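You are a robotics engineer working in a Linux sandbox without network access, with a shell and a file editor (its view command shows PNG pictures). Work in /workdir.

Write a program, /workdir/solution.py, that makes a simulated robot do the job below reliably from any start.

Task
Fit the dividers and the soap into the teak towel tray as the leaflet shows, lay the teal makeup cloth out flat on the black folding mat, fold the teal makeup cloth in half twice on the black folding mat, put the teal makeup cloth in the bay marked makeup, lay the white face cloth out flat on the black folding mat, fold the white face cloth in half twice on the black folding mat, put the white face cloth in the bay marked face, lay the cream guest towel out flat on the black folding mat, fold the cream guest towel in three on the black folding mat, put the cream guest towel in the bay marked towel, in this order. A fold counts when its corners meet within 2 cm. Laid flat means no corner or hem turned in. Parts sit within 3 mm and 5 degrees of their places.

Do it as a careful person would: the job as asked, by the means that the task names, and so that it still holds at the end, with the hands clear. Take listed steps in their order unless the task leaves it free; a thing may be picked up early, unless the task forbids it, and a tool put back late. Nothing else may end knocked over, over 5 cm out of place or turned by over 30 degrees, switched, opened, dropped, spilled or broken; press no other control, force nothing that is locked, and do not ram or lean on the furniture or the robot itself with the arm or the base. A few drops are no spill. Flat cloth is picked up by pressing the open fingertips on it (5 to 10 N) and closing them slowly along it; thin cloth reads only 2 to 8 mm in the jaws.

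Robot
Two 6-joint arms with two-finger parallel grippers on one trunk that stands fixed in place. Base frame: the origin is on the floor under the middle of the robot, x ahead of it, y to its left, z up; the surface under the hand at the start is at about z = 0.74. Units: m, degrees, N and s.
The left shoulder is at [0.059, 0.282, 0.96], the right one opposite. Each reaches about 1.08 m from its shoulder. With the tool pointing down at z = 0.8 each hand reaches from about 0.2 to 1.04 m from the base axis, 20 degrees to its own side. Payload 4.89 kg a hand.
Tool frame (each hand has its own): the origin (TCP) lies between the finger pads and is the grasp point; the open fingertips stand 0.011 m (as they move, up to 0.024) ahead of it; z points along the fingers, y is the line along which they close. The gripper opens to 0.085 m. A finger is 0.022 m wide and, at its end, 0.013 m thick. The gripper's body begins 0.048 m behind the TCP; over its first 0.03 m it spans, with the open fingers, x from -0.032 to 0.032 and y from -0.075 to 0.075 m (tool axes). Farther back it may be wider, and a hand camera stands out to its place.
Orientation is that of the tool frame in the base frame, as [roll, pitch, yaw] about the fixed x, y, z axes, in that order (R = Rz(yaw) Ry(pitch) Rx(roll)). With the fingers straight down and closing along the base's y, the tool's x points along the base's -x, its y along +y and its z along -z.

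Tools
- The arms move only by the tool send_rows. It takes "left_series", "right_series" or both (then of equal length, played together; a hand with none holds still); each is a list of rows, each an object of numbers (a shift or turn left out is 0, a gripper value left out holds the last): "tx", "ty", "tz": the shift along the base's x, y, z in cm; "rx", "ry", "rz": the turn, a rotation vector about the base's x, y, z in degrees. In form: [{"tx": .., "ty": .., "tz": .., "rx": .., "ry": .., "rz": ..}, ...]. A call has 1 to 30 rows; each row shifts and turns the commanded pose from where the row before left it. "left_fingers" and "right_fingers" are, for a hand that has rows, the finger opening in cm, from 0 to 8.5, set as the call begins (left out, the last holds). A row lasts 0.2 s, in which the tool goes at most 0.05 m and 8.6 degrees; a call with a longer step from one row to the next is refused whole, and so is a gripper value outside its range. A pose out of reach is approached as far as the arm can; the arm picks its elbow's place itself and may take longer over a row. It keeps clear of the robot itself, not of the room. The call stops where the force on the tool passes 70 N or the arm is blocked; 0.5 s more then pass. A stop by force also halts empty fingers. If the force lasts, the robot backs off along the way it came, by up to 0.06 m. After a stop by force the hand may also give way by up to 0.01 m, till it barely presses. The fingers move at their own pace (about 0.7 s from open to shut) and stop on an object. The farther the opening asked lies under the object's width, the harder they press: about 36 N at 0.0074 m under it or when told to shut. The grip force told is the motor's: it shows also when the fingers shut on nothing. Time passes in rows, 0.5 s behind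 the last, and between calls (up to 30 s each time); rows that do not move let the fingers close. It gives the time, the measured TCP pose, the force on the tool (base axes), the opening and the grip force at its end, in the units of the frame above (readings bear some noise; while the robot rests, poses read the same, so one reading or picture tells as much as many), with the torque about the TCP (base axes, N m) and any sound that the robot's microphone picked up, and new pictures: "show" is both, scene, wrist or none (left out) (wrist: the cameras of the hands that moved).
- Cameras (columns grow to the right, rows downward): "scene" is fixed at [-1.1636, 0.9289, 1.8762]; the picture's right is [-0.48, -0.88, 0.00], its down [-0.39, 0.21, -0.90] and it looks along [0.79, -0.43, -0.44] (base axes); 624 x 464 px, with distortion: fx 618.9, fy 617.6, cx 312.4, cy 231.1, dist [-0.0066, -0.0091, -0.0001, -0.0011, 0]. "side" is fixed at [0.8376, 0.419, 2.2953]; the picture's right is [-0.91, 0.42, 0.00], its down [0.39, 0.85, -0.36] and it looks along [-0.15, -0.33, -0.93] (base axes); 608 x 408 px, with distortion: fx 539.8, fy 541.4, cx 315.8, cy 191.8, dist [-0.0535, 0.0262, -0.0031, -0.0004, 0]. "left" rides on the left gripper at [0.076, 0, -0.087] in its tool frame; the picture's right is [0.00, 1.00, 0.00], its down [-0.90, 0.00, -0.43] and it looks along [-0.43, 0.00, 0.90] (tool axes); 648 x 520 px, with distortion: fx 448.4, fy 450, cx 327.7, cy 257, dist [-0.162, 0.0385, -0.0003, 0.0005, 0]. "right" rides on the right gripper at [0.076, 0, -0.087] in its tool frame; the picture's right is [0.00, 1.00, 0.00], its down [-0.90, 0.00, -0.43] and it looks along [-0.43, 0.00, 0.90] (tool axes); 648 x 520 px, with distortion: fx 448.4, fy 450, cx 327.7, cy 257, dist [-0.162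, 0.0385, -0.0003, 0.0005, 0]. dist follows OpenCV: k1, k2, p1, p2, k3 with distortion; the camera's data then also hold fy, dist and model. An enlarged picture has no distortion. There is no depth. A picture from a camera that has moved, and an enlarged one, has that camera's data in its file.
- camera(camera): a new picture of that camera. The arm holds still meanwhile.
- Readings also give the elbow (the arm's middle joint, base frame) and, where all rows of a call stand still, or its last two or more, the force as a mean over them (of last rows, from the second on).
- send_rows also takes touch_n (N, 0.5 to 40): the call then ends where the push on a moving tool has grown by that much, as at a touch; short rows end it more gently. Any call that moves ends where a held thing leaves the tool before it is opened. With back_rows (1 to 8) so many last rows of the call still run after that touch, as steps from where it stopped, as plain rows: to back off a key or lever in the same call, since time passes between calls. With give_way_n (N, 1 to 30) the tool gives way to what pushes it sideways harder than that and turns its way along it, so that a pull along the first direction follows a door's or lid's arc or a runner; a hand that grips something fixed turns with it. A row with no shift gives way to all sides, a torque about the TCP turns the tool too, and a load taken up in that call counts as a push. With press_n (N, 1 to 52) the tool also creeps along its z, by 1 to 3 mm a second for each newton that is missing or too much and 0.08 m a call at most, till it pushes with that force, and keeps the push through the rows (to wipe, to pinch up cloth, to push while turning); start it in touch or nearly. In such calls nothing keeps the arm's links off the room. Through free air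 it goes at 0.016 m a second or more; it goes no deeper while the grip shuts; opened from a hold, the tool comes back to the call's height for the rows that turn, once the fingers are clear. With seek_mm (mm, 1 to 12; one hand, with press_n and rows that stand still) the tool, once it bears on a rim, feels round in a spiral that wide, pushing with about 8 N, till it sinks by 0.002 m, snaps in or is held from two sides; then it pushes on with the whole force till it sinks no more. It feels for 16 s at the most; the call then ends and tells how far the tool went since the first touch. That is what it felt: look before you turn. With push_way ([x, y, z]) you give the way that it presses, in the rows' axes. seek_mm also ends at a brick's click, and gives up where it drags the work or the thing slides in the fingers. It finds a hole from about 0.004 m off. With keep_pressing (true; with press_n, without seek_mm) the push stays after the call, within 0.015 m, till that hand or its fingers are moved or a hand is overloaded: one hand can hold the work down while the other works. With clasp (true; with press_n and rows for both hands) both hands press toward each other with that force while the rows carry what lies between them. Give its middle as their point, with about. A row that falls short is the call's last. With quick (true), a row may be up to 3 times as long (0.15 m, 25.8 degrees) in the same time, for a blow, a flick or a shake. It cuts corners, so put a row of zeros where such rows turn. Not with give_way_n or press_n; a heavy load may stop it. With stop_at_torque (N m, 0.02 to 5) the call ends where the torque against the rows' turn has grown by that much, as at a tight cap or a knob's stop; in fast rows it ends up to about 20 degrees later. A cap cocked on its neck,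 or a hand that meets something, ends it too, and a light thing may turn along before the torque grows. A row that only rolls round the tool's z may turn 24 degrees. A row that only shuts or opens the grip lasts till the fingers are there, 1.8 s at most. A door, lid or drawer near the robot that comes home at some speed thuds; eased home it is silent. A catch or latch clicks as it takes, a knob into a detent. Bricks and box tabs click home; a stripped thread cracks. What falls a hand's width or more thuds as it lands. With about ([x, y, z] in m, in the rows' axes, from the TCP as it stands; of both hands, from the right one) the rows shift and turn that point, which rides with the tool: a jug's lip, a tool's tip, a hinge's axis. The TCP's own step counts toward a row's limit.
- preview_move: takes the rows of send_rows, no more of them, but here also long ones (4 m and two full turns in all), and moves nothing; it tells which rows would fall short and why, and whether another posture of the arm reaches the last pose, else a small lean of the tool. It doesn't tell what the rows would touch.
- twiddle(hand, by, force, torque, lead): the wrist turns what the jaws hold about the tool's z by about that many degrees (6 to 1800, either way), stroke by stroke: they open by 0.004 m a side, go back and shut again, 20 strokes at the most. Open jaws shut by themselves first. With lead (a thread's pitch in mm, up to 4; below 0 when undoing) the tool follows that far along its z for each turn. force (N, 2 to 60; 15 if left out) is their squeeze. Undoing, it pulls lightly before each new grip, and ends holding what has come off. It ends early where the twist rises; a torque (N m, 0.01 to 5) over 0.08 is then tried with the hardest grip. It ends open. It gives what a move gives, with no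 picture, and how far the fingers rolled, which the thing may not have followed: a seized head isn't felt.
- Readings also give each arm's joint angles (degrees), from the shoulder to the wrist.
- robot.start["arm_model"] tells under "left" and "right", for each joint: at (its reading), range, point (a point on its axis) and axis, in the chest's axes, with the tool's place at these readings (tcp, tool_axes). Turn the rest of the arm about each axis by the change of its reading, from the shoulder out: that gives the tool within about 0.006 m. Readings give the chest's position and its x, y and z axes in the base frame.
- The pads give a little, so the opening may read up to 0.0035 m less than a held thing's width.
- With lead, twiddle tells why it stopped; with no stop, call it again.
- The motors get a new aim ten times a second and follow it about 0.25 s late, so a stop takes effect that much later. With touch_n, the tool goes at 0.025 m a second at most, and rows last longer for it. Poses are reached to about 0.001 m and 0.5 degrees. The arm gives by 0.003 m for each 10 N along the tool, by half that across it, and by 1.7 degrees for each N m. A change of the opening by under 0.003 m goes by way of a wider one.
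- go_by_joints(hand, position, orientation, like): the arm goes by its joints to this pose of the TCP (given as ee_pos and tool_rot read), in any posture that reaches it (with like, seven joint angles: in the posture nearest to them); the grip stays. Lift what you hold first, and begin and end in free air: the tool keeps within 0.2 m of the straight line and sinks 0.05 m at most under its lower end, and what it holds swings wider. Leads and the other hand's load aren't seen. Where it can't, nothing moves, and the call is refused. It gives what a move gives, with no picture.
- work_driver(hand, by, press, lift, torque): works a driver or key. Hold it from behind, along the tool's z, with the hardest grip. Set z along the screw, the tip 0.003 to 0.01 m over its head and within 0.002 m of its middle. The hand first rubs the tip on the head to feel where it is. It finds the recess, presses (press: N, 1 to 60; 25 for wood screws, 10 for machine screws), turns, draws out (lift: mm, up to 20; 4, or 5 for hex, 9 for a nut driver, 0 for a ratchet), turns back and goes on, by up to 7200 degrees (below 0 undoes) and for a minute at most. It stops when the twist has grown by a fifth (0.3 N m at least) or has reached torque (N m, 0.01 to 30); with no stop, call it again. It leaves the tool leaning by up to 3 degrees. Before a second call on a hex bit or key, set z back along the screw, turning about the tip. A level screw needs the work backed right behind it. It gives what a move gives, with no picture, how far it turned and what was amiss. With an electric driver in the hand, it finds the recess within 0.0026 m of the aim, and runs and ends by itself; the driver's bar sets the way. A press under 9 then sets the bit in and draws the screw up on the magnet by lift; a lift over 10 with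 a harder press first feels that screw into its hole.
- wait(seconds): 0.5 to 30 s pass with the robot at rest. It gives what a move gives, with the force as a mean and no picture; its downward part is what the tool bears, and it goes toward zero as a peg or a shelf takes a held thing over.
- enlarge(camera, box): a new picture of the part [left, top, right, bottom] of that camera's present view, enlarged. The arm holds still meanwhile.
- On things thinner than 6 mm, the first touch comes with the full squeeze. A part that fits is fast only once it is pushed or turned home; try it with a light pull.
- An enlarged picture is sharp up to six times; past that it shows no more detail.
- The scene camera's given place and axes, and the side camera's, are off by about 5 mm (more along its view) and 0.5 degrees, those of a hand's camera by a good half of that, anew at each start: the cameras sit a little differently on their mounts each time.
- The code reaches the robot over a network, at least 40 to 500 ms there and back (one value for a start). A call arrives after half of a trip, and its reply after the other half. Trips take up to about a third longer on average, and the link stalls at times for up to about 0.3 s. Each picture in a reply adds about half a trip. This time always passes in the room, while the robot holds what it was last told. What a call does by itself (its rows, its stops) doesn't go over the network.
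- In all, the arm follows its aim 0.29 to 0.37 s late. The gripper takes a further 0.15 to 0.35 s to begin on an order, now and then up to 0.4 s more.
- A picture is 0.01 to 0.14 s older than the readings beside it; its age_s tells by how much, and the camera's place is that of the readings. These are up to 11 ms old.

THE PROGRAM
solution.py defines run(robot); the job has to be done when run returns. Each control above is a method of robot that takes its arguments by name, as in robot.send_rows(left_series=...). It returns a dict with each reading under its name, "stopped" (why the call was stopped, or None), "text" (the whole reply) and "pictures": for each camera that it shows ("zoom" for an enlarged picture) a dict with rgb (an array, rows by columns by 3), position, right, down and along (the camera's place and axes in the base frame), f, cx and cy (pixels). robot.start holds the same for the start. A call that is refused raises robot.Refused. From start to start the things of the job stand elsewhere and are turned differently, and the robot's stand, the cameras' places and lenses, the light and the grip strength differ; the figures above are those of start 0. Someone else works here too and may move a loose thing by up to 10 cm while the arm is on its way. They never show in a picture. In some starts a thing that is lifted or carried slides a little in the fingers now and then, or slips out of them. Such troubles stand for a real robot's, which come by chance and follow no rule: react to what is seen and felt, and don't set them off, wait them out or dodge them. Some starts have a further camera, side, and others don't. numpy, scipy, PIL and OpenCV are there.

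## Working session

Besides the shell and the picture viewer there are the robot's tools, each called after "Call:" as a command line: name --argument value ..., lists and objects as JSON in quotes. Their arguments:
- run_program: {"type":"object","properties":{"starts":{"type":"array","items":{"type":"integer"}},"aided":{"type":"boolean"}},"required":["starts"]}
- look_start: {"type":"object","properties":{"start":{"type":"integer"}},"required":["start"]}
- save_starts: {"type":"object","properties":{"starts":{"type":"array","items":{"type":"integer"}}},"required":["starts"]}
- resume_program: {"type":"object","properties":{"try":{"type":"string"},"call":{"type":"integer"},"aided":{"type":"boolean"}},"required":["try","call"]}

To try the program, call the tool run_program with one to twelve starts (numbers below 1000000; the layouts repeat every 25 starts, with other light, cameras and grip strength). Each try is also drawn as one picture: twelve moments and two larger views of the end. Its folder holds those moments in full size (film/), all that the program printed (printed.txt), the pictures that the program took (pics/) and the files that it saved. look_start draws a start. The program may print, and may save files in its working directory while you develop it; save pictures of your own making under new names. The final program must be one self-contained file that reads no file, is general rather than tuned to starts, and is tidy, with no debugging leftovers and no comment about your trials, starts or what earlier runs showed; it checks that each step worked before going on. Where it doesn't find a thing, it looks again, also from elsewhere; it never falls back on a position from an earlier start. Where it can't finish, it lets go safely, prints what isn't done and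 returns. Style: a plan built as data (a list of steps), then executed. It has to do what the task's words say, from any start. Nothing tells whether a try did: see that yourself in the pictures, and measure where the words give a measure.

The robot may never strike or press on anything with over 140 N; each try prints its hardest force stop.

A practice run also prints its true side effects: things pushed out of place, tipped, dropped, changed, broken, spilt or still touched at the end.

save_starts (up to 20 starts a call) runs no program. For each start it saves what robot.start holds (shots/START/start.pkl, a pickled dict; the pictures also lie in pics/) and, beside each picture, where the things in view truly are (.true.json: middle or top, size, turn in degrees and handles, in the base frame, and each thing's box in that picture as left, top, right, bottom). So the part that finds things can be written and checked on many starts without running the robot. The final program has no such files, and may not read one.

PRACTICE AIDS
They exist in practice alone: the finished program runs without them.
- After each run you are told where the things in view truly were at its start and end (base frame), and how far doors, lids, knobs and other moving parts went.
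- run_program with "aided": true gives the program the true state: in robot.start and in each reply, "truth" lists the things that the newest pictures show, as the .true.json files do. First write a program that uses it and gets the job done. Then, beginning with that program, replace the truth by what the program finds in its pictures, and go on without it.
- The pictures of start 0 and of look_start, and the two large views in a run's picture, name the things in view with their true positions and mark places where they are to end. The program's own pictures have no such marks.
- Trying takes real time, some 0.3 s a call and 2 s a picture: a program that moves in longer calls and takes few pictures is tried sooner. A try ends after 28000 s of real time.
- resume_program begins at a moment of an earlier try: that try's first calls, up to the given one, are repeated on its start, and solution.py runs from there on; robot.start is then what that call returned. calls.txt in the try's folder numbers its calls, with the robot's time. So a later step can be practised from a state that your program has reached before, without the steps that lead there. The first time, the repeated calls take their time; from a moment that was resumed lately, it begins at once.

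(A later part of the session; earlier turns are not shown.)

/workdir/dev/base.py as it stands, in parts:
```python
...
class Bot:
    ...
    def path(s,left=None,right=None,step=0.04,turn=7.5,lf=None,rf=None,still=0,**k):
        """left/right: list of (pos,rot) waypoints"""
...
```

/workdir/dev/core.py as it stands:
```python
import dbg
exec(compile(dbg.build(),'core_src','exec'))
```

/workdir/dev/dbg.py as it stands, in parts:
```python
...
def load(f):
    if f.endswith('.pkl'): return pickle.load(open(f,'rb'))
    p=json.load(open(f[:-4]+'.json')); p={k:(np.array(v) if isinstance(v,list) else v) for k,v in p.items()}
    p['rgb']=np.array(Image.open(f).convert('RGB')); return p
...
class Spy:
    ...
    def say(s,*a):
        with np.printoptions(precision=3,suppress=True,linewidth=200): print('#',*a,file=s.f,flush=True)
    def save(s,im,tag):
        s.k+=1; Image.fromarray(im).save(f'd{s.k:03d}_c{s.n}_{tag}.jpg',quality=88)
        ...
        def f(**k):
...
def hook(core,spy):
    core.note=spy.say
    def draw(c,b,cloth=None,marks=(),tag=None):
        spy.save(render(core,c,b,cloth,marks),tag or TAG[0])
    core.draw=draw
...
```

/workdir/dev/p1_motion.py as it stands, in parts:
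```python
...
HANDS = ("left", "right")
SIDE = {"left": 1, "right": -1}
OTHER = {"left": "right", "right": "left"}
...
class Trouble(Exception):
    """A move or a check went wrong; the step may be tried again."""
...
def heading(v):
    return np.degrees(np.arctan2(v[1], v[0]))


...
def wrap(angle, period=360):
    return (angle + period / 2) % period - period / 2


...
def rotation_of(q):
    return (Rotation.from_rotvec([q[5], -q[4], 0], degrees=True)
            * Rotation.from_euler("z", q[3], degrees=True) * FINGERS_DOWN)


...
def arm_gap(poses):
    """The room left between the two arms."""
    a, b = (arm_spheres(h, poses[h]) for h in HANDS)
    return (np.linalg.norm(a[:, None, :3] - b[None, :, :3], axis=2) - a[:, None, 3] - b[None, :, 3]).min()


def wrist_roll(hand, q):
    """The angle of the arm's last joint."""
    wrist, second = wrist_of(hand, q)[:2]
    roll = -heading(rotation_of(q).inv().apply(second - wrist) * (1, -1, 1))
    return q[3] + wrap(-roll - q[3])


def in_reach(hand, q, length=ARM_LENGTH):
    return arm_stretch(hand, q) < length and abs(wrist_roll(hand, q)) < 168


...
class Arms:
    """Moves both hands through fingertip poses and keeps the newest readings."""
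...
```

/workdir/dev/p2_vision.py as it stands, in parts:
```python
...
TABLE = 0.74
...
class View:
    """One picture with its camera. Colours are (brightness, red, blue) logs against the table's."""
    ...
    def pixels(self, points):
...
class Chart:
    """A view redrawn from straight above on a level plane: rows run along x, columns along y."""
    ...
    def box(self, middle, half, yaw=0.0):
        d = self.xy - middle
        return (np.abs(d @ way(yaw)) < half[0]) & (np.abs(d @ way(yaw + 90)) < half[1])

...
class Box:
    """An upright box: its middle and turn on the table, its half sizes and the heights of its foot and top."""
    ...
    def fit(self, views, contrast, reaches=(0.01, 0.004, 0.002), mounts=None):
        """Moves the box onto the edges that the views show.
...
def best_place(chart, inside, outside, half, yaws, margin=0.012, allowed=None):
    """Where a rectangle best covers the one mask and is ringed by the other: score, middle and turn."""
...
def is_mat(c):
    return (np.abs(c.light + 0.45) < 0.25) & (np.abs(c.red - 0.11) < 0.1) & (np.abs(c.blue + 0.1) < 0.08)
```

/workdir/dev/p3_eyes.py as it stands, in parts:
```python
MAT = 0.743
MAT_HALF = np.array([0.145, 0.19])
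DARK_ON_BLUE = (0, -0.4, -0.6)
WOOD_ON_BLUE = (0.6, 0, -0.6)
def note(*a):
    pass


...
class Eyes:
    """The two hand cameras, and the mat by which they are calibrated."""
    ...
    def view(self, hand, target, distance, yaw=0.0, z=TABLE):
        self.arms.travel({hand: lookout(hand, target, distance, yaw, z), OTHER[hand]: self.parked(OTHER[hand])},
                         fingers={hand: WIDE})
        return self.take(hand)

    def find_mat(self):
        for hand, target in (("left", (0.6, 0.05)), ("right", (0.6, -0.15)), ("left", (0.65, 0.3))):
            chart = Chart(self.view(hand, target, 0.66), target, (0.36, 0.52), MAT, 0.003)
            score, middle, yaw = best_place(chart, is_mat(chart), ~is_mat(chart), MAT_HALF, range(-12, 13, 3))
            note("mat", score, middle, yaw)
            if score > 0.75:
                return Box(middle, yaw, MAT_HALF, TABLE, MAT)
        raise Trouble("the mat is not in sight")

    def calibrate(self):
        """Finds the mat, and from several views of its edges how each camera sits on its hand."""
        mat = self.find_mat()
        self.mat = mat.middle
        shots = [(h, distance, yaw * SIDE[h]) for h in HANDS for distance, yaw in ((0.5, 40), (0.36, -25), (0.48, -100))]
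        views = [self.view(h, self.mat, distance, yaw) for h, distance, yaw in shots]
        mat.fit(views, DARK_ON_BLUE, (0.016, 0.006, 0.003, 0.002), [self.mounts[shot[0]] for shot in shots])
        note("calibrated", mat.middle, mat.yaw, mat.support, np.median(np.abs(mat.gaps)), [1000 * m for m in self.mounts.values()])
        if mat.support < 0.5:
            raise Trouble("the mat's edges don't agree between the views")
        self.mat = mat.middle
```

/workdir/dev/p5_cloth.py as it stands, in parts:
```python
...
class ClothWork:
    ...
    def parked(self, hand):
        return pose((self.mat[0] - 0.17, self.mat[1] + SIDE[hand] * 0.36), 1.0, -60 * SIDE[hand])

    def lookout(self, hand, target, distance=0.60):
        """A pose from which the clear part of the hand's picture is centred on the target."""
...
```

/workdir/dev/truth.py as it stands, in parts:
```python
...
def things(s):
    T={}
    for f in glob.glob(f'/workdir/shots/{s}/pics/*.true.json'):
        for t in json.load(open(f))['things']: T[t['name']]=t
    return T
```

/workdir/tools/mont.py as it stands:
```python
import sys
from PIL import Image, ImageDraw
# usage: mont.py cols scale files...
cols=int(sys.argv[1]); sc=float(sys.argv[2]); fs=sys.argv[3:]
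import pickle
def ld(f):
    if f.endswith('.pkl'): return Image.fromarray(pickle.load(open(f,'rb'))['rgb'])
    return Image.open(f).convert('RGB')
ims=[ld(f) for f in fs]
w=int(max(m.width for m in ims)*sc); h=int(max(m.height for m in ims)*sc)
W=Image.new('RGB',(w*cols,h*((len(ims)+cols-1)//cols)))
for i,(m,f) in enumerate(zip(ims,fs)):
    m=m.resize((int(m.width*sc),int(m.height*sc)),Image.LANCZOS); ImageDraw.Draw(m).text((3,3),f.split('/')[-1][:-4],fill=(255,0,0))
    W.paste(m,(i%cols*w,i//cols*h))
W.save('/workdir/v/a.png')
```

```bash
cd /workdir; python - <<'E'
s=open('dev/p1_motion.py').read()
s=s.replace('''    roll = -heading(rotation_of(q).inv().apply(second - wrist) * (1, -1, 1))
    return q[3] + wrap(-roll - q[3])''','''    return q[3] + wrap(heading(rotation_of(q).inv().apply(second - wrist)) - q[3])''')
open('dev/p1_motion.py','w').write(s)
s=open('dev/dbg.py').read()
s+='''
def guarded(spy,f):
    import traceback
    try: f()
    except Exception as e:
        spy.say('EXC',traceback.format_exc()); print('EXC',repr(e)[:200])
def keep(name,views):
    pickle.dump([(v.rgb,v.told,v.place,v.axes,v.focal,v.centre,v.dist) for v in views],open(name+'.pkl','wb'))
def views(core,f):
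    out=[]
    for rgb,told,place,axes,focal,centre,dist in pickle.load(open(f,'rb')):
        v=core.View(dict(rgb=rgb,position=place,right=axes[0],down=axes[1],along=axes[2],f=focal[0],fy=focal[1],cx=centre[0],cy=centre[1],dist=dist)); out.append(v)
    return out
def layout():
    return int(os.getcwd().split('start')[-1].split('_')[0])
'''
open('dev/dbg.py','w').write(s)
E
cat > solution.py <<'E'
import sys,os; sys.path.insert(0,'/workdir/dev')
import core,dbg,truth,numpy as np
from core import *
def run(robot):
    spy=dbg.Spy(robot); dbg.hook(core,spy)
    def main():
        a=Arms(spy); e=Eyes(a); e.calibrate()
        T=truth.things(dbg.layout()%25)
        tray=e.mat+(0.043,-0.38)
        dbg.keep('survey',[e.view('right',tray+(0.15,0.08),0.6)])
        dbg.keep('tray',[e.view('right',tray,0.5,0,0.77),e.view('right',tray,0.42,-80,0.77)])
        dbg.keep('near',[e.view('right',tray+(-0.13,-0.06),0.25,-90,0.77),e.view('right',tray+(0.0,0.13),0.25,0,0.77),e.view('right',tray+(0.16,0),0.25,0,0.77)])
        c=np.array(T['long divider']['centre'][:2])
        dbg.keep('div',[e.view('right',c,0.40,0,0.78),e.view('right',c,0.34,90,0.78),e.view('right',c,0.34,-90,0.78)])
        c=np.array(T['green bath soap']['centre'][:2])
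        dbg.keep('soap',[e.view('right',c,0.33,0,0.76)])
        dbg.keep('heaps',[e.view('left',e.mat+(0.12,0.28),0.6)])
        r=spy.preview_move(right_series=[dict(tx=60),dict(ty=5)]); spy.say({k:v for k,v in r.items()})
    dbg.guarded(spy,main)
E
cat > /tmp/f.py <<'E'
import sys,os; sys.path.insert(0,'/workdir/dev'); sys.path.insert(0,'/workdir')
from core import *; import truth
for s in range(25):
    T=truth.things(s)
    if 'black folding mat' not in T: continue
    m=np.array(T['black folding mat']['top'][:2]); e=Eyes(None); e.mat=m
    o=[]
    for h in HANDS:
        for d,y in ((0.5, 40), (0.36, -25), (0.48, -100)):
            q=lookout(h,m,d,y*SIDE[h]); o.append(f"{in_reach(h,q):d} z{q[2]:.2f} l{np.linalg.norm(q[4:]):.0f} g{arm_gap({h:q,OTHER[h]:e.parked(OTHER[h])}):.2f}")
    if s in (1,2,11,14,0): print(s,m,*o,[in_reach(h,e.parked(h)) for h in HANDS],sep='|')
E
python /tmp/f.py
```

```text
0|[ 0.595 -0.07 ]|1 z1.11 l14 g0.38|1 z0.97 l14 g0.36|1 z1.09 l14 g0.25|1 z1.11 l14 g0.38|1 z0.97 l14 g0.35|1 z1.09 l14 g0.25|[np.True_, np.True_]
1|[0.645 0.28 ]|1 z1.11 l14 g0.38|1 z0.97 l14 g0.32|1 z1.09 l14 g0.24|1 z1.11 l19 g0.38|1 z0.97 l9 g0.39|1 z1.09 l14 g0.29|[np.True_, np.True_]
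2|[ 0.645 -0.22 ]|1 z1.11 l16 g0.37|1 z0.98 l6 g0.38|1 z1.09 l13 g0.27|1 z1.11 l14 g0.38|1 z0.97 l14 g0.33|1 z1.09 l14 g0.24|[np.True_, np.True_]
11|[ 0.495 -0.07 ]|1 z1.11 l14 g0.32|1 z0.97 l14 g0.31|1 z1.09 l14 g0.20|1 z1.11 l14 g0.35|1 z0.97 l14 g0.31|1 z1.09 l14 g0.21|[np.True_, np.True_]
14|[ 0.695 -0.17 ]|1 z1.11 l17 g0.39|1 z0.98 l4 g0.38|1 z1.09 l13 g0.27|1 z1.11 l14 g0.38|1 z0.97 l14 g0.34|1 z1.09 l14 g0.25|[np.True_, np.True_]
```

Call:
run_program --starts '[0,1,2,5,9,11,12,14,15,16,19,20]'

```text
start 0: the program ran to its end; ended at 61 s after 39 calls; force stops 0; side effects: none; picture: runs/010_start0/film.png
truly, at the start (base frame, m): long divider middle [0.901, -0.446, 0.767], turned -89.0 degrees; short divider middle [0.868, -0.424, 0.767], turned -89.0 degrees; green bath soap middle [0.828, -0.15, 0.755], turned 159.0 degrees; teal makeup cloth middle [0.508, 0.282, 0.755]; black folding mat top [0.595, -0.07, 0.743], turned -90.0 degrees; bay marked makeup top [0.729, -0.374, 0.746], turned -90.0 degrees; white face cloth middle [0.751, 0.317, 0.758]; bay marked face top [0.547, -0.374, 0.746], turned -90.0 degrees; cream guest towel middle [0.825, 0.059, 0.76]; bay marked towel top [0.669, -0.532, 0.746], turned -90.0 degrees; teak towel tray middle [0.638, -0.45, 0.766], turned -90.0 degrees; slotted beech block middle [0.885, -0.367, 0.75], turned -89.0 degrees; slotted beech block middle [0.887, -0.482, 0.75], turned -89.0 degrees
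truly, at the end (base frame, m): long divider middle [0.901, -0.446, 0.767], turned -89.0 degrees; short divider middle [0.868, -0.424, 0.767], turned -89.0 degrees; green bath soap middle [0.828, -0.15, 0.755], turned 159.0 degrees; teal makeup cloth middle [0.508, 0.282, 0.755]; black folding mat top [0.595, -0.07, 0.743], turned -90.0 degrees; bay marked makeup top [0.729, -0.374, 0.746], turned -90.0 degrees; white face cloth middle [0.751, 0.317, 0.758]; bay marked face top [0.547, -0.374, 0.746], turned -90.0 degrees; cream guest towel middle [0.825, 0.059, 0.76]; bay marked towel top [0.669, -0.532, 0.746], turned -90.0 degrees; teak towel tray middle [0.638, -0.45, 0.766], turned -90.0 degrees

start 1: the program ran to its end; ended at 59 s after 37 calls; force stops 0; side effects: none; picture: runs/010_start1/film.png
truly, at the start (base frame, m): long divider middle [0.947, -0.036, 0.767], turned -84.0 degrees; short divider middle [0.912, -0.017, 0.767], turned -84.0 degrees; green bath soap middle [0.877, 0.241, 0.755], turned 9.0 degrees; teal makeup cloth middle [0.594, 0.628, 0.759]; black folding mat top [0.645, 0.28, 0.743], turned -90.0 degrees; white face cloth middle [0.841, 0.695, 0.757]; cream guest towel middle [0.88, 0.415, 0.762]; bay marked towel top [0.719, -0.182, 0.746], turned -90.0 degrees
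truly, at the end (base frame, m): long divider middle [0.947, -0.036, 0.767], turned -84.0 degrees; short divider middle [0.912, -0.017, 0.767], turned -84.0 degrees; green bath soap middle [0.877, 0.241, 0.755], turned 9.0 degrees; teal makeup cloth middle [0.594, 0.628, 0.759]; black folding mat top [0.645, 0.28, 0.743], turned -90.0 degrees; white face cloth middle [0.841, 0.695, 0.757]; bay marked face top [0.597, -0.024, 0.746], turned -90.0 degrees; cream guest towel middle [0.88, 0.415, 0.762]; bay marked towel top [0.719, -0.182, 0.746], turned -90.0 degrees; teak towel tray middle [0.688, -0.1, 0.766], turned -90.0 degrees

start 2: the program ran to its end; ended at 59 s after 37 calls; force stops 0; side effects: none; picture: runs/010_start2/film.png
truly, at the start (base frame, m): long divider middle [0.968, -0.569, 0.767], turned -79.0 degrees; short divider middle [0.932, -0.554, 0.767], turned -79.0 degrees; green bath soap middle [0.867, -0.261, 0.755], turned -63.0 degrees; teal makeup cloth middle [0.553, 0.125, 0.761]; black folding mat top [0.645, -0.22, 0.743], turned -90.0 degrees; bay marked makeup top [0.779, -0.524, 0.746], turned -90.0 degrees; white face cloth middle [0.806, 0.23, 0.758]; bay marked face top [0.597, -0.524, 0.746], turned -90.0 degrees; cream guest towel middle [0.932, -0.119, 0.759]; bay marked towel top [0.719, -0.682, 0.746], turned -90.0 degrees; teak towel tray middle [0.688, -0.6, 0.766], turned -90.0 degrees; slotted beech block middle [0.938, -0.494, 0.75], turned -79.0 degrees
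truly, at the end (base frame, m): long divider middle [0.968, -0.569, 0.767], turned -79.0 degrees; short divider middle [0.932, -0.554, 0.767], turned -79.0 degrees; green bath soap middle [0.867, -0.261, 0.755], turned -63.0 degrees; teal makeup cloth middle [0.553, 0.125, 0.761]; black folding mat top [0.645, -0.22, 0.743], turned -90.0 degrees; bay marked makeup top [0.779, -0.524, 0.746], turned -90.0 degrees; white face cloth middle [0.806, 0.23, 0.758]; bay marked face top [0.597, -0.524, 0.746], turned -90.0 degrees; cream guest towel middle [0.932, -0.119, 0.759]; bay marked towel top [0.719, -0.682, 0.746], turned -90.0 degrees; teak towel tray middle [0.688, -0.6, 0.766], turned -90.0 degrees

start 5: the program ran to its end; ended at 59 s after 37 calls; force stops 0; side effects: none; picture: runs/010_start5/film.png
truly, at the start (base frame, m): long divider middle [0.942, -0.426, 0.767], turned -87.0 degrees; short divider middle [0.908, -0.405, 0.767], turned -87.0 degrees; green bath soap middle [0.941, -0.179, 0.755], turned -55.0 degrees; teal makeup cloth middle [0.57, 0.258, 0.759]; black folding mat top [0.645, -0.07, 0.743], turned -90.0 degrees; bay marked makeup top [0.779, -0.374, 0.746], turned -90.0 degrees; white face cloth middle [0.771, 0.346, 0.758]; bay marked face top [0.597, -0.374, 0.746], turned -90.0 degrees; cream guest towel middle [0.962, 0.061, 0.762]; bay marked towel top [0.719, -0.532, 0.746], turned -90.0 degrees; teak towel tray middle [0.688, -0.45, 0.766], turned -90.0 degrees
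truly, at the end (base frame, m): long divider middle [0.942, -0.426, 0.767], turned -87.0 degrees; short divider middle [0.908, -0.405, 0.767], turned -87.0 degrees; green bath soap middle [0.941, -0.179, 0.755], turned -55.0 degrees; teal makeup cloth middle [0.57, 0.258, 0.759]; black folding mat top [0.645, -0.07, 0.743], turned -90.0 degrees; bay marked makeup top [0.779, -0.374, 0.746], turned -90.0 degrees; white face cloth middle [0.771, 0.346, 0.758]; bay marked face top [0.597, -0.374, 0.746], turned -90.0 degrees; cream guest towel middle [0.962, 0.061, 0.762]; bay marked towel top [0.719, -0.532, 0.746], turned -90.0 degrees; teak towel tray middle [0.688, -0.45, 0.766], turned -90.0 degrees

start 9: the program ran to its end; ended at 63 s after 37 calls; force stops 0; side effects: none; picture: runs/010_start9/film.png
truly, at the start (base frame, m): long divider middle [0.945, -0.203, 0.767], turned -88.0 degrees; short divider middle [0.911, -0.181, 0.767], turned -88.0 degrees; green bath soap middle [0.923, 0.038, 0.755], turned 105.0 degrees; teal makeup cloth middle [0.593, 0.381, 0.763]; black folding mat top [0.645, 0.08, 0.743], turned -90.0 degrees; bay marked makeup top [0.779, -0.224, 0.746], turned -90.0 degrees; white face cloth middle [0.789, 0.493, 0.757]; bay marked face top [0.597, -0.224, 0.746], turned -90.0 degrees; cream guest towel middle [0.902, 0.222, 0.757]; bay marked towel top [0.719, -0.382, 0.746], turned -90.0 degrees; teak towel tray middle [0.688, -0.3, 0.766], turned -90.0 degrees; slotted beech block middle [0.931, -0.238, 0.75], turned -88.0 degrees; slotted beech block middle [0.927, -0.123, 0.75], turned -88.0 degrees
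truly, at the end (base frame, m): long divider middle [0.945, -0.203, 0.767], turned -88.0 degrees; short divider middle [0.911, -0.181, 0.767], turned -88.0 degrees; green bath soap middle [0.923, 0.038, 0.755], turned 105.0 degrees; teal makeup cloth middle [0.593, 0.381, 0.763]; black folding mat top [0.645, 0.08, 0.743], turned -90.0 degrees; bay marked makeup top [0.779, -0.224, 0.746], turned -90.0 degrees; white face cloth middle [0.789, 0.493, 0.757]; bay marked face top [0.597, -0.224, 0.746], turned -90.0 degrees; cream guest towel middle [0.902, 0.222, 0.757]; bay marked towel top [0.719, -0.382, 0.746], turned -90.0 degrees; teak towel tray middle [0.688, -0.3, 0.766], turned -90.0 degrees

start 11: the program ran to its end; ended at 22 s after 14 calls; force stops 0; side effects: none; picture: runs/010_start11/film.png
truly, at the start (base frame, m): long divider middle [0.793, -0.446, 0.767], turned -96.0 degrees; short divider middle [0.762, -0.42, 0.767], turned -96.0 degrees; green bath soap middle [0.728, -0.086, 0.755], turned 26.0 degrees; teal makeup cloth middle [0.46, 0.265, 0.76]; black folding mat top [0.495, -0.07, 0.743], turned -90.0 degrees; bay marked makeup top [0.629, -0.374, 0.746], turned -90.0 degrees; white face cloth middle [0.692, 0.322, 0.757]; bay marked face top [0.447, -0.374, 0.746], turned -90.0 degrees; cream guest towel middle [0.764, 0.028, 0.759]; bay marked towel top [0.569, -0.532, 0.746], turned -90.0 degrees; teak towel tray middle [0.538, -0.45, 0.766], turned -90.0 degrees; slotted beech block middle [0.786, -0.365, 0.75], turned -96.0 degrees; slotted beech block middle [0.774, -0.479, 0.75], turned -96.0 degrees; leaflet middle [0.959, -0.536, 0.873], turned -87.0 degrees
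truly, at the end (base frame, m): long divider middle [0.793, -0.446, 0.767], turned -96.0 degrees; short divider middle [0.762, -0.42, 0.767], turned -96.0 degrees; green bath soap middle [0.728, -0.086, 0.755], turned 26.0 degrees; teal makeup cloth middle [0.46, 0.265, 0.76]; black folding mat top [0.495, -0.07, 0.743], turned -90.0 degrees; bay marked makeup top [0.629, -0.374, 0.746], turned -90.0 degrees; white face cloth middle [0.692, 0.322, 0.757]; bay marked face top [0.447, -0.374, 0.746], turned -90.0 degrees; cream guest towel middle [0.764, 0.028, 0.759]; bay marked towel top [0.569, -0.532, 0.746], turned -90.0 degrees
EXC Trouble("the mat's edges don't agree between the views")

start 12: the program ran to its end; ended at 57 s after 37 calls; force stops 0; side effects: none; picture: runs/010_start12/film.png
truly, at the start (base frame, m): long divider middle [1.001, -0.313, 0.763], turned -91.0 degrees; short divider middle [0.921, -0.339, 0.767], turned -95.0 degrees; green bath soap middle [0.882, -0.078, 0.755], turned 15.0 degrees; teal makeup cloth middle [0.625, 0.329, 0.757]; black folding mat top [0.645, -0.02, 0.743], turned -90.0 degrees; bay marked makeup top [0.779, -0.324, 0.746], turned -90.0 degrees; white face cloth middle [0.837, 0.393, 0.758]; bay marked face top [0.597, -0.324, 0.746], turned -90.0 degrees; cream guest towel middle [0.925, 0.11, 0.758]; bay marked towel top [0.719, -0.482, 0.746], turned -90.0 degrees; teak towel tray middle [0.688, -0.4, 0.766], turned -90.0 degrees; slotted beech block middle [0.934, -0.398, 0.75], turned -95.0 degrees; slotted beech block middle [0.944, -0.283, 0.75], turned -95.0 degrees
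truly, at the end (base frame, m): long divider middle [1.001, -0.313, 0.763], turned -91.0 degrees; short divider middle [0.921, -0.339, 0.767], turned -95.0 degrees; green bath soap middle [0.882, -0.078, 0.755], turned 15.0 degrees; teal makeup cloth middle [0.625, 0.329, 0.757]; black folding mat top [0.645, -0.02, 0.743], turned -90.0 degrees; bay marked makeup top [0.779, -0.324, 0.746], turned -90.0 degrees; white face cloth middle [0.837, 0.393, 0.758]; bay marked face top [0.597, -0.324, 0.746], turned -90.0 degrees; cream guest towel middle [0.925, 0.11, 0.758]; bay marked towel top [0.719, -0.482, 0.746], turned -90.0 degrees; teak towel tray middle [0.688, -0.4, 0.766], turned -90.0 degrees

start 14: the program ran to its end; ended at 63 s after 37 calls; force stops 0; side effects: none; picture: runs/010_start14/film.png
truly, at the start (base frame, m): long divider middle [0.989, -0.509, 0.767], turned -89.0 degrees; short divider middle [0.955, -0.488, 0.767], turned -89.0 degrees; green bath soap middle [0.936, -0.248, 0.755], turned -87.0 degrees; teal makeup cloth middle [0.655, 0.215, 0.758]; black folding mat top [0.695, -0.17, 0.743], turned -90.0 degrees; bay marked makeup top [0.829, -0.474, 0.746], turned -90.0 degrees; white face cloth middle [0.864, 0.162, 0.758]; bay marked face top [0.647, -0.474, 0.746], turned -90.0 degrees; cream guest towel middle [0.955, -0.108, 0.759]; bay marked towel top [0.769, -0.632, 0.746], turned -90.0 degrees
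truly, at the end (base frame, m): long divider middle [0.989, -0.509, 0.767], turned -89.0 degrees; short divider middle [0.955, -0.488, 0.767], turned -89.0 degrees; green bath soap middle [0.936, -0.248, 0.755], turned -87.0 degrees; teal makeup cloth middle [0.655, 0.215, 0.758]; black folding mat top [0.695, -0.17, 0.743], turned -90.0 degrees; bay marked makeup top [0.829, -0.474, 0.746], turned -90.0 degrees; white face cloth middle [0.864, 0.162, 0.758]; bay marked face top [0.647, -0.474, 0.746], turned -90.0 degrees; cream guest towel middle [0.955, -0.108, 0.759]; bay marked towel top [0.769, -0.632, 0.746], turned -90.0 degrees; teak towel tray middle [0.738, -0.55, 0.766], turned -90.0 degrees

start 15: the program ran to its end; ended at 56 s after 37 calls; force stops 0; side effects: none; picture: runs/010_start15/film.png
truly, at the start (base frame, m): long divider middle [0.993, -0.556, 0.763], turned -91.0 degrees; short divider middle [0.912, -0.418, 0.767], turned -91.0 degrees; green bath soap middle [0.903, -0.241, 0.755], turned 96.0 degrees; teal makeup cloth middle [0.599, 0.184, 0.765]; black folding mat top [0.645, -0.12, 0.743], turned -90.0 degrees; bay marked makeup top [0.779, -0.424, 0.746], turned -90.0 degrees; white face cloth middle [0.795, 0.26, 0.76]; bay marked face top [0.597, -0.424, 0.746], turned -90.0 degrees; cream guest towel middle [0.924, -0.009, 0.758]; bay marked towel top [0.719, -0.582, 0.746], turned -90.0 degrees; teak towel tray middle [0.688, -0.5, 0.766], turned -90.0 degrees
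truly, at the end (base frame, m): long divider middle [0.993, -0.556, 0.763], turned -91.0 degrees; short divider middle [0.912, -0.418, 0.767], turned -91.0 degrees; green bath soap middle [0.903, -0.241, 0.755], turned 96.0 degrees; teal makeup cloth middle [0.599, 0.184, 0.765]; black folding mat top [0.645, -0.12, 0.743], turned -90.0 degrees; bay marked makeup top [0.779, -0.424, 0.746], turned -90.0 degrees; white face cloth middle [0.795, 0.26, 0.76]; bay marked face top [0.597, -0.424, 0.746], turned -90.0 degrees; cream guest towel middle [0.924, -0.009, 0.758]; bay marked towel top [0.719, -0.582, 0.746], turned -90.0 degrees; teak towel tray middle [0.688, -0.5, 0.766], turned -90.0 degrees

start 16: the program ran to its end; ended at 58 s after 37 calls; force stops 0; side effects: none; picture: runs/010_start16/film.png
truly, at the start (base frame, m): long divider middle [0.947, -0.424, 0.767], turned -97.0 degrees; short divider middle [0.917, -0.398, 0.767], turned -97.0 degrees; green bath soap middle [0.869, -0.163, 0.755], turned -25.0 degrees; teal makeup cloth middle [0.555, 0.234, 0.755]; black folding mat top [0.645, -0.12, 0.743], turned -90.0 degrees; bay marked makeup top [0.779, -0.424, 0.746], turned -90.0 degrees; white face cloth middle [0.812, 0.314, 0.758]; bay marked face top [0.597, -0.424, 0.746], turned -90.0 degrees; cream guest towel middle [0.919, 0.001, 0.759]; bay marked towel top [0.719, -0.582, 0.746], turned -90.0 degrees; teak towel tray middle [0.688, -0.5, 0.766], turned -90.0 degrees
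truly, at the end (base frame, m): long divider middle [0.947, -0.424, 0.767], turned -97.0 degrees; short divider middle [0.917, -0.398, 0.767], turned -97.0 degrees; green bath soap middle [0.869, -0.163, 0.755], turned -25.0 degrees; teal makeup cloth middle [0.555, 0.234, 0.755]; black folding mat top [0.645, -0.12, 0.743], turned -90.0 degrees; bay marked makeup top [0.779, -0.424, 0.746], turned -90.0 degrees; white face cloth middle [0.812, 0.314, 0.758]; bay marked face top [0.597, -0.424, 0.746], turned -90.0 degrees; cream guest towel middle [0.919, 0.001, 0.759]; bay marked towel top [0.719, -0.582, 0.746], turned -90.0 degrees; teak towel tray middle [0.688, -0.5, 0.766], turned -90.0 degrees

start 19: the program ran to its end; ended at 62 s after 37 calls; force stops 0; side effects: none; picture: runs/010_start19/film.png
truly, at the start (base frame, m): long divider middle [0.961, -0.215, 0.767], turned -88.0 degrees; short divider middle [0.927, -0.194, 0.767], turned -88.0 degrees; green bath soap middle [0.855, 0.039, 0.755], turned -180.0 degrees; teal makeup cloth middle [0.587, 0.401, 0.761]; black folding mat top [0.645, 0.08, 0.743], turned -90.0 degrees; bay marked makeup top [0.779, -0.224, 0.746], turned -90.0 degrees; white face cloth middle [0.83, 0.45, 0.757]; bay marked face top [0.597, -0.224, 0.746], turned -90.0 degrees; cream guest towel middle [0.924, 0.197, 0.764]; bay marked towel top [0.719, -0.382, 0.746], turned -90.0 degrees
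truly, at the end (base frame, m): long divider middle [0.961, -0.215, 0.767], turned -88.0 degrees; short divider middle [0.927, -0.194, 0.767], turned -88.0 degrees; green bath soap middle [0.855, 0.039, 0.755], turned -180.0 degrees; teal makeup cloth middle [0.587, 0.401, 0.761]; black folding mat top [0.645, 0.08, 0.743], turned -90.0 degrees; bay marked makeup top [0.779, -0.224, 0.746], turned -90.0 degrees; white face cloth middle [0.83, 0.45, 0.757]; bay marked face top [0.597, -0.224, 0.746], turned -90.0 degrees; cream guest towel middle [0.924, 0.197, 0.764]; bay marked towel top [0.719, -0.382, 0.746], turned -90.0 degrees; teak towel tray middle [0.688, -0.3, 0.766], turned -90.0 degrees

start 20: the program ran to its end; ended at 58 s after 37 calls; force stops 0; side effects: none; picture: runs/010_start20/film.png
truly, at the start (base frame, m): long divider middle [0.945, -0.379, 0.767], turned -95.0 degrees; short divider middle [0.914, -0.354, 0.767], turned -95.0 degrees; green bath soap middle [0.932, -0.048, 0.755], turned -87.0 degrees; teal makeup cloth middle [0.57, 0.265, 0.758]; black folding mat top [0.645, -0.02, 0.743], turned -90.0 degrees; bay marked makeup top [0.779, -0.324, 0.746], turned -90.0 degrees; white face cloth middle [0.784, 0.381, 0.757]; bay marked face top [0.597, -0.324, 0.746], turned -90.0 degrees; cream guest towel middle [0.886, 0.135, 0.759]; bay marked towel top [0.719, -0.482, 0.746], turned -90.0 degrees; teak towel tray middle [0.688, -0.4, 0.766], turned -90.0 degrees
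truly, at the end (base frame, m): long divider middle [0.945, -0.379, 0.767], turned -95.0 degrees; short divider middle [0.914, -0.354, 0.767], turned -95.0 degrees; green bath soap middle [0.932, -0.048, 0.755], turned -87.0 degrees; teal makeup cloth middle [0.57, 0.265, 0.758]; black folding mat top [0.645, -0.02, 0.743], turned -90.0 degrees; bay marked makeup top [0.779, -0.324, 0.746], turned -90.0 degrees; white face cloth middle [0.784, 0.381, 0.757]; bay marked face top [0.597, -0.324, 0.746], turned -90.0 degrees; cream guest towel middle [0.886, 0.135, 0.759]; bay marked towel top [0.719, -0.482, 0.746], turned -90.0 degrees; teak towel tray middle [0.688, -0.4, 0.766], turned -90.0 degrees
```

```bash
cd /workdir; grep -h "^# mat\|^# calib" runs/010_*/log.txt | sed 's/array//g' | cut -c1-230; tail -1 runs/010_start0/log.txt | cut -c1-900
```

```text
# mat 0.6697413921356201 [ 0.591 -0.074] 0.0
# mat 0.8195835947990417 [ 0.591 -0.07 ] 0.0
# calibrated [ 0.596 -0.07 ] -0.30128039813235286 0.8950789229340761 0.19896756781832892 [([ 3.465,  1.779, -2.509,  4.184,  2.815,  0.192]), ([-1.492, -2.369, -3.357, 14.077,  0.78 ,  0.569])]
# mat 0.7863938808441162 [0.645 0.277] 0.0
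# calibrated [0.645 0.279] -1.1065795603158788 0.9532110091743119 0.20055830305750533 [([ -1.56 ,  -3.27 ,  -0.062,   1.311,   5.35 , -19.54 ]), ([  6.268,  -1.769,  -2.952,  -1.282,  10.332, -15.141])]
# mat 0.7936265468597412 [ 0.525 -0.074] 0.0
# calibrated [ 0.544 -0.07 ] -0.006788692272683574 0.3302063789868668 0.1391320291230329 [([ 0.693,  1.292,  4.038,  1.588, -0.215,  1.313]), ([-0.083,  0.83 ,  5.348,  2.481, -4.473, -1.449])]
# mat 0.8384609222412109 [ 0.645 -0.023] 0.0
# calibrated [ 0.644 -0.021] 13.501696294973842 0.9822263797942001 0.19047579132640635 [([  0.925,  -2.777,   0.817,   4.583, -44.264, 232.435]), ([  2.028,   0.644,   0.118,   7.8  , -42.846, 230.913])]
# mat 0.8662042617797852 [ 0.696 -0.17 ] 0.0
# calibrated [ 0.695 -0.17 ] -0.8231802798358202 0.9356617647058824 0.14633755257281678 [([ -0.326,  -3.983,   0.757,   5.441,   1.583, -13.546]), ([  0.435,  -3.275,  -1.297,  -2.359,   3.606, -19.992])]
# mat 0.7702802419662476 [ 0.642 -0.122] 0.0
# calibrated [ 0.644 -0.12 ] 1.6958069831050788 0.9628252788104089 0.14272455618680624 [([ -3.647,  -0.435,   2.861,   3.551, -11.996,  31.072]), ([  0.431,  -2.412,  -0.622,   1.418, -10.292,  28.72 ])]
# mat 0.9227615594863892 [ 0.645 -0.122] 0.0
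# calibrated [ 0.646 -0.12 ] 1.301090890069309 0.967622571692877 0.18570846009680508 [([ 2.915,  4.163, -1.421, -6.297, -4.589, 24.711]), ([ 2.42 ,  0.974, -1.638, -1.364, -0.733, 16.801])]
# mat 0.8653112649917603 [0.648 0.073] 0.0
# calibrated [0.646 0.08 ] -0.175694807825303 0.8809746954076851 0.19952675975983425 [([-0.28 , -0.724, -0.028, -0.002, -6.697, -2.302]), ([-3.494,  6.193,  3.278, -5.736, -3.257, -3.223])]
# mat 0.8515332937240601 [ 0.642 -0.221] 0.0
# calibrated [ 0.645 -0.219] 0.07191085251215062 0.9090064995357474 0.2034738551443951 [([ 2.955,  1.603, -0.615,  3.141,  2.29 ,  4.929]), ([ 2.422,  2.288, -1.662, -5.185,  4.652,  1.384])]
# mat 0.9111535549163818 [ 0.648 -0.02 ] 0.0
# calibrated [ 0.646 -0.02 ] 0.21588635528017935 0.8856877323420075 0.21964985416606453 [([-2.132,  1.585, -0.638, -3.172, -5.543,  0.701]), ([-3.238,  1.619,  1.624,  1.967, -2.061,  1.999])]
# mat 0.8455231785774231 [ 0.642 -0.071] 0.0
# calibrated [ 0.646 -0.07 ] -2.6018486306710984 0.9386046511627907 0.13525297493538346 [([  1.051,   1.058,  -3.039,   6.153,   8.53 , -51.227]), ([  1.088,  -0.516,   1.456,  -0.669,   6.931, -41.999])]
# mat 0.8450174331665039 [0.642 0.076] 0.0
# calibrated [0.645 0.08 ] -3.01969021472825 0.9722479185938946 0.19702119873019797 [([  3.424,   2.669,   0.094,  -2.855,  14.333, -51.845]), ([  5.012,  -1.713,  -1.605,   1.302,   8.539, -46.714])]
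# {'stopped': None, 'text': 'right hand would fall short: row 1, 2 (row 1: joint 3 at its end (1 is at the shoulder); short by 0.082 m and 0.0 degrees; no clear posture reaches the last pose from here)', 'right hand would fall short': 'row 1, 2 (row 1: joint 3 at its end (1 is at the shoulder); short by 0.082 m and 0.0 degrees; no clear posture reaches the last pose from here)', 'pictures': {}}
```

```bash
cd /workdir; ls runs/010_start11/pics/*.png | head -20; python tools/mont.py 4 0.5 $(ls runs/010_start11/pics/0*_{left,right}.png | grep -v 000_ | sort | head -4) $(ls runs/010_start0/pics/0*_{left,right}.png | grep -v 000_ | sort | head -4)
```

```text
runs/010_start11/pics/000_left.png
runs/010_start11/pics/000_right.png
runs/010_start11/pics/000_scene.png
runs/010_start11/pics/000_side.png
runs/010_start11/pics/002_left.png
runs/010_start11/pics/005_left.png
runs/010_start11/pics/007_left.png
runs/010_start11/pics/010_left.png
runs/010_start11/pics/012_right.png
runs/010_start11/pics/015_right.png
runs/010_start11/pics/017_right.png
```

View /workdir/v/a.png

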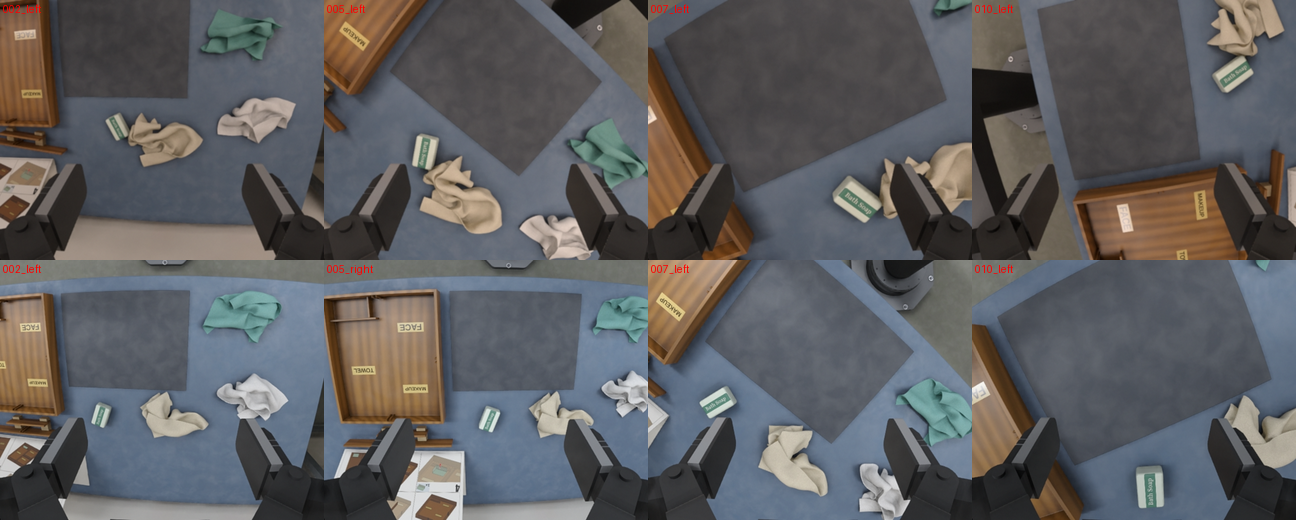

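```bash
cd /workdir; python - <<'E'
s=open('dev/p3_eyes.py').read()
a=s.index('    def find_mat(self):')
s=s[:a]+'''    def find_mat(self):
        targets = [(0.55, 0.0), (0.6, -0.25), (0.6, 0.3)]
        for _ in range(7):
            target = targets.pop(0)
            targets.append(target)
            chart = Chart(self.view("left" if target[1] > -0.02 else "right", target, 0.62), target, (0.36, 0.52), MAT, 0.003)
            score, middle, yaw = best_place(chart, is_mat(chart), ~is_mat(chart), MAT_HALF, range(-12, 13, 3))
            note("mat", score, middle, yaw)
            if score > 0.7 and chart.seen[chart.box(middle, MAT_HALF + 0.02, yaw)].all():
                return Box(middle, yaw, MAT_HALF, TABLE, MAT)
            if score > 0.55 and np.linalg.norm(middle - target) > 0.02:
                targets.insert(0, middle - (0.02, 0))
        raise Trouble("the mat is not in sight")

    def calibrate(self):
        """Finds the mat, and from several views of its edges how each camera sits on its hand."""
        mat = self.find_mat()
        self.mat = mat.middle
        shots = [(h, self.mat + (-0.03, aside * SIDE[h]), distance, yaw * SIDE[h]) for h in HANDS
                 for aside, distance, yaw in ((-0.09, 0.48, 35), (0.13, 0.40, -15), (0.14, 0.46, -100))]
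        views = [self.view(*shot) for shot in shots]
        mat.fit(views, DARK_ON_BLUE, (0.016, 0.006, 0.003, 0.002), [self.mounts[shot[0]] for shot in shots])
        note("calibrated", mat.middle, mat.yaw, mat.support, np.median(np.abs(mat.gaps)), [1000 * m for m in self.mounts.values()])
        if mat.support < 0.5:
            raise Trouble("the mat's edges don't agree between the views")
        self.mat = mat.middle
'''
open('dev/p3_eyes.py','w').write(s)
s=open('dev/p2_vision.py').read()
s=s.replace("(np.abs(c.light + 0.45) < 0.25) & (np.abs(c.red - 0.11) < 0.1) & (np.abs(c.blue + 0.1) < 0.08)","(np.abs(c.light + 0.55) < 0.37) & (np.abs(c.red - 0.12) < 0.11) & (np.abs(c.blue + 0.13) < 0.11)")
open('dev/p2_vision.py','w').write(s)
E
cat > dev/off.py <<'E'
"""offline: recalibrated views of run 010"""
import sys,glob,os,pickle,re; sys.path.insert(0,'/workdir/dev')
from core import *; import dbg,truth
S=[0,1,2,5,9,12,14,15,16,19,20]
def load(s):
    fs=sorted(f for f in glob.glob(f'/workdir/runs/010_start{s}/pics/*.png') if not os.path.basename(f).startswith('000'))
    hs=[f.split('_')[-1][:-4] for f in fs]; T=truth.things(s); m=np.array(T['black folding mat']['top'][:2])
    cf=f'/tmp/mounts{s}.pkl'
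    if not os.path.exists(cf):
        M={h:np.zeros(6) for h in HANDS}; n=len(fs); use=list(range(n-11))+[n-11,n-1]
        b=Box(m,0,MAT_HALF,TABLE,MAT).fit([View(dbg.load(fs[i])) for i in use],DARK_ON_BLUE,(0.016,0.006,0.003,0.002),[M[hs[i]] for i in use])
        print(s,(1000*(b.middle-m)).round(2),round(b.yaw,3),round(b.support,2),[(1000*v).round(1) for v in M.values()])
        pickle.dump(M,open(cf,'wb'))
    M=pickle.load(open(cf,'rb'))
    V=[View(dbg.load(f),M[h]) for f,h in zip(fs[-11:],hs[-11:])]
    return m,T,dict(survey=V[0],tray=V[1:3],near=V[3:6],div=V[6:9],soap=V[9],heaps=V[10])
E
python - <<'E'
import sys; sys.path.insert(0,'/workdir/dev')
from off import *
for s in S:
    m,T,V=load(s)
    f=sorted(glob.glob(f'/workdir/runs/010_start{s}/pics/00[1-4]_left.png'))[0]
    c=Chart(View(dbg.load(f)),(0.6,0.05),(0.36,0.52),MAT,0.003); k=c.box(m,MAT_HALF-0.01)&c.seen
    print('   ',round(best_place(c,is_mat(c),~is_mat(c),MAT_HALF,[0])[0],2),[np.quantile(x[k],[.02,.5,.98]).round(2) for x in (c.light,c.red,c.blue)])
    t=m+(0.043,-0.38)
    for vs in (V['tray'][:1],V['tray'][1:],V['near']):
        b=Box(t,0,(0.187,0.163),TABLE,0.792).fit(vs,WOOD_ON_BLUE); print('     tray',(1000*(b.middle-t)).round(2),round(b.yaw,2),round(b.support,2),np.median(b.gaps).round(2),end='')
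    print()
E
```

```text
0 [ 0.42 -0.14] -0.019 0.87 [array([ 1.9,  2.5, -2.3,  2.3, -0.7,  4.4]), array([ 0.9,  1.6, -2.9,  4.7,  3.2,  5.8])]
    0.73 [array([-0.28, -0.17, -0.04]), array([0.09, 0.11, 0.12]), array([-0.1 , -0.09, -0.07])]
     tray [0.23 0.87] 0.08 0.99 -0.18     tray [0.45 0.82] 0.1 0.97 -0.19     tray [-0.27  1.76] 0.11 0.76 -0.11
1 [ 0.13 -1.74] -0.108 0.84 [array([-5.2, -3.9, -0.3,  3.4, -4.9, -3.4]), array([ 1.9, -1.4, -3.3, -2.7, -2. ,  0.3])]
    0.84 [array([-0.35, -0.22, -0.12]), array([0.08, 0.1 , 0.11]), array([-0.1 , -0.08, -0.06])]
     tray [-0.3  -1.81] -0.08 0.96 0.05     tray [ 1.27 -0.83] -0.05 0.98 -0.08     tray [-0.31 -1.48] -0.11 0.88 -0.13
2 [0.11 1.04] 0.041 0.9 [array([ 2.6,  1.8, -0.6,  2.5,  2. ,  4.8]), array([ 0.7,  0.5, -2. , -0.9,  1.4, -0.4])]
    0.9 [array([-0.39, -0.24, -0.13]), array([0.1 , 0.11, 0.12]), array([-0.11, -0.1 , -0.08])]
     tray [-0.31  0.96] -0.04 1.0 -0.03     tray [1.56 0.44] 0.05 0.98 -0.13     tray [1.3  0.75] 0.5 0.62 -0.24
5 [ 0.45 -0.1 ] -0.055 0.95 [array([ 1.5,  1.8, -2.9,  4.7,  0.7, -7.7]), array([ 0.6, -0.8,  1.4, -0.3, -2.3,  1.3])]
    0.91 [array([-0.38, -0.24, -0.13]), array([0.08, 0.1 , 0.11]), array([-0.09, -0.08, -0.06])]
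     tray [-0.48  0.03] -0.1 0.99 -0.11     tray [0.34 0.19] -0.05 0.97 -0.24     tray [ 0.38 -0.07] -0.05 0.92 0.02
9 [-0.26  0.6 ] 0.021 0.97 [array([ 2.4,  2.6,  0. , -3.1,  2.1,  0.3]), array([ 5.1, -1.5, -1.7,  0.2, -1.7,  4.5])]
    0.9 [array([-0.33, -0.23, -0.12]), array([0.08, 0.1 , 0.11]), array([-0.08, -0.06, -0.05])]
     tray [-0.7   0.91] -0.03 1.0 -0.09     tray [1.01 0.92] 0.03 0.97 -0.18     tray [0.01 1.09] 0.07 0.76 -0.02
12 [ 0.23 -0.59] 0.018 0.96 [array([ 3.1, -1.9,  0.9,  3.3,  3.9,  2.3]), array([ 1.4,  2. ,  0.3,  5.8,  1.4, -0.6])]
    0.9 [array([-0.36, -0.23, -0.12]), array([0.09, 0.1 , 0.11]), array([-0.1 , -0.08, -0.06])]
     tray [ 0.27 -0.55] -0.03 0.99 -0.0     tray [ 0.9  -0.59] -0.02 0.97 -0.19     tray [0.16 0.01] -0.02 0.93 -0.17
14 [-0.32 -0.21] -0.142 0.95 [array([-0.4, -3.4,  0.8,  4.3, -0.8, -1.8]), array([ 0.1, -3.4, -1.4, -2.1,  0.9, -8.5])]
    0.89 [array([-0.41, -0.3 , -0.17]), array([0.09, 0.11, 0.12]), array([-0.11, -0.09, -0.07])]
     tray [-0.96  0.01] -0.2 0.96 -0.23     tray [-0.49  0.28] -0.16 0.98 -0.28     tray [-1.12 -0.21] -0.17 0.85 -0.19
15 [-0.92 -0.07] -0.122 0.94 [array([-1.3, -2.4,  2.6,  7.4, -1.2,  1. ]), array([ 0.3, -2.3, -0.6,  1.2, -4.7, -2.6])]
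    0.81 [array([-0.35, -0.21, -0.08]), array([0.09, 0.11, 0.12]), array([-0.11, -0.09, -0.08])]
     tray [-2.23 -0.8 ] -0.14 1.0 -0.29     tray [-1.31 -0.35] -0.08 0.96 -0.36     tray [-1.24 -0.32] -0.01 0.91 -0.07
16 [1.3 0.4] -0.084 0.92 [array([ 3.8,  1.6, -1.8, -0.6,  1.8,  1.4]), array([ 2.9,  2. , -1.5, -3.6,  4.3, -6.9])]
    0.95 [array([-0.39, -0.27, -0.15]), array([0.1 , 0.11, 0.13]), array([-0.11, -0.09, -0.07])]
     tray [0.81 0.21] -0.09 1.0 -0.04     tray [2.03 0.01] -0.04 0.98 -0.18     tray [1.45 0.08] -0.03 0.84 0.02
19 [ 1.08 -0.02] -0.096 0.95 [array([ 0.3, -1.3, -0.1,  1. , -5.7, -0.5]), array([-5. ,  4.3,  3.1, -1.2, -7.3, -3.1])]
    0.92 [array([-0.35, -0.24, -0.12]), array([0.09, 0.11, 0.12]), array([-0.11, -0.09, -0.07])]
     tray [0.1  0.09] -0.23 1.0 -0.2     tray [ 0.09 -0.15] -0.12 0.95 -0.25     tray [ 0.41 -0.99] -0.2 0.58 -0.23
20 [1.27 0.62] -0.084 0.88 [array([ 1.4,  0.2, -1. , -0.8,  2.5, -2.8]), array([-2. ,  2.3,  1.7,  0.1,  0.8, -3.2])]
    0.95 [array([-0.35, -0.25, -0.16]), array([0.08, 0.1 , 0.11]), array([-0.09, -0.08, -0.06])]
     tray [0.47 0.6 ] -0.13 1.0 -0.29     tray [0.53 0.34] -0.08 0.97 -0.24     tray [ 0.04 -0.31] -0.17 0.88 -0.12
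```

```bash
cd /workdir; python - <<'E'
s=open('dev/p2_vision.py').read()
s=s.replace("(np.abs(c.light + 0.55) < 0.37) & (np.abs(c.red - 0.12) < 0.11) & (np.abs(c.blue + 0.13) < 0.11)","(c.light < 0.05) & (np.abs(c.red - 0.12) < 0.07) & (np.abs(c.blue + 0.1) < 0.07)")
open('dev/p2_vision.py','w').write(s)
import sys; sys.path.insert(0,'/workdir/dev')
from off import *
from PIL import Image
m,T,V=load(12); t=m+(0.043,-0.38)
b=Box(t,0,(0.187,0.163),TABLE,0.792).fit(V['near'],WOOD_ON_BLUE)
def ortho(v,c,half,z,cell):
    n=(2*np.array(half)/cell).astype(int); g=np.moveaxis(np.mgrid[:n[0],:n[1]],0,-1)*cell-half+c
    xy=b.middle+g[...,:1]*way(b.yaw)+g[...,1:]*way(b.yaw+90)
    uv=v.pixels(np.dstack([xy,np.full(n,z)])).astype(np.float32)
    im=cv2.remap(v.rgb,uv,None,cv2.INTER_CUBIC); im=np.clip(im*1.5,0,255).astype(np.uint8).copy()
    for k in range(2):
        for val in np.arange(np.ceil((c[k]-half[k])*100),(c[k]+half[k])*100):
            p=int((val/100-c[k]+half[k])/cell)
            if k==0: cv2.line(im,(0,p),(8,p),(0,255,0),1); cv2.putText(im,f'{val:.0f}',(9,p+4),0,0.35,(0,255,0),1)
            else: cv2.line(im,(p,0),(p,8),(0,255,0),1); cv2.putText(im,f'{val:.0f}',(p-8,20),0,0.35,(0,255,0),1)
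    return im
print([ (v.place-np.append(b.middle,0)).round(3) for v in V['near']])
A=ortho(V['near'][0],np.array([-0.14,-0.075]),np.array([0.055,0.1]),0.792,0.0002)
B=ortho(V['near'][1],np.array([0.0,0.145]),np.array([0.0275,0.03]),0.792,0.0001*1.0)[:550]
C=ortho(V['near'][2],np.array([0.17,0]),np.array([0.0275,0.03]),0.792,0.0001)[:550]
W=Image.new('RGB',(1210,1100)); W.paste(Image.fromarray(A),(0,0)); W.paste(Image.fromarray(B),(0,550)); W.paste(Image.fromarray(C),(605,550)); W.save('v/a.png')
E
```

```text
[array([-0.13 , -0.062,  1.018]), array([0.002, 0.131, 1.019]), array([ 0.144, -0.002,  1.018])]
```

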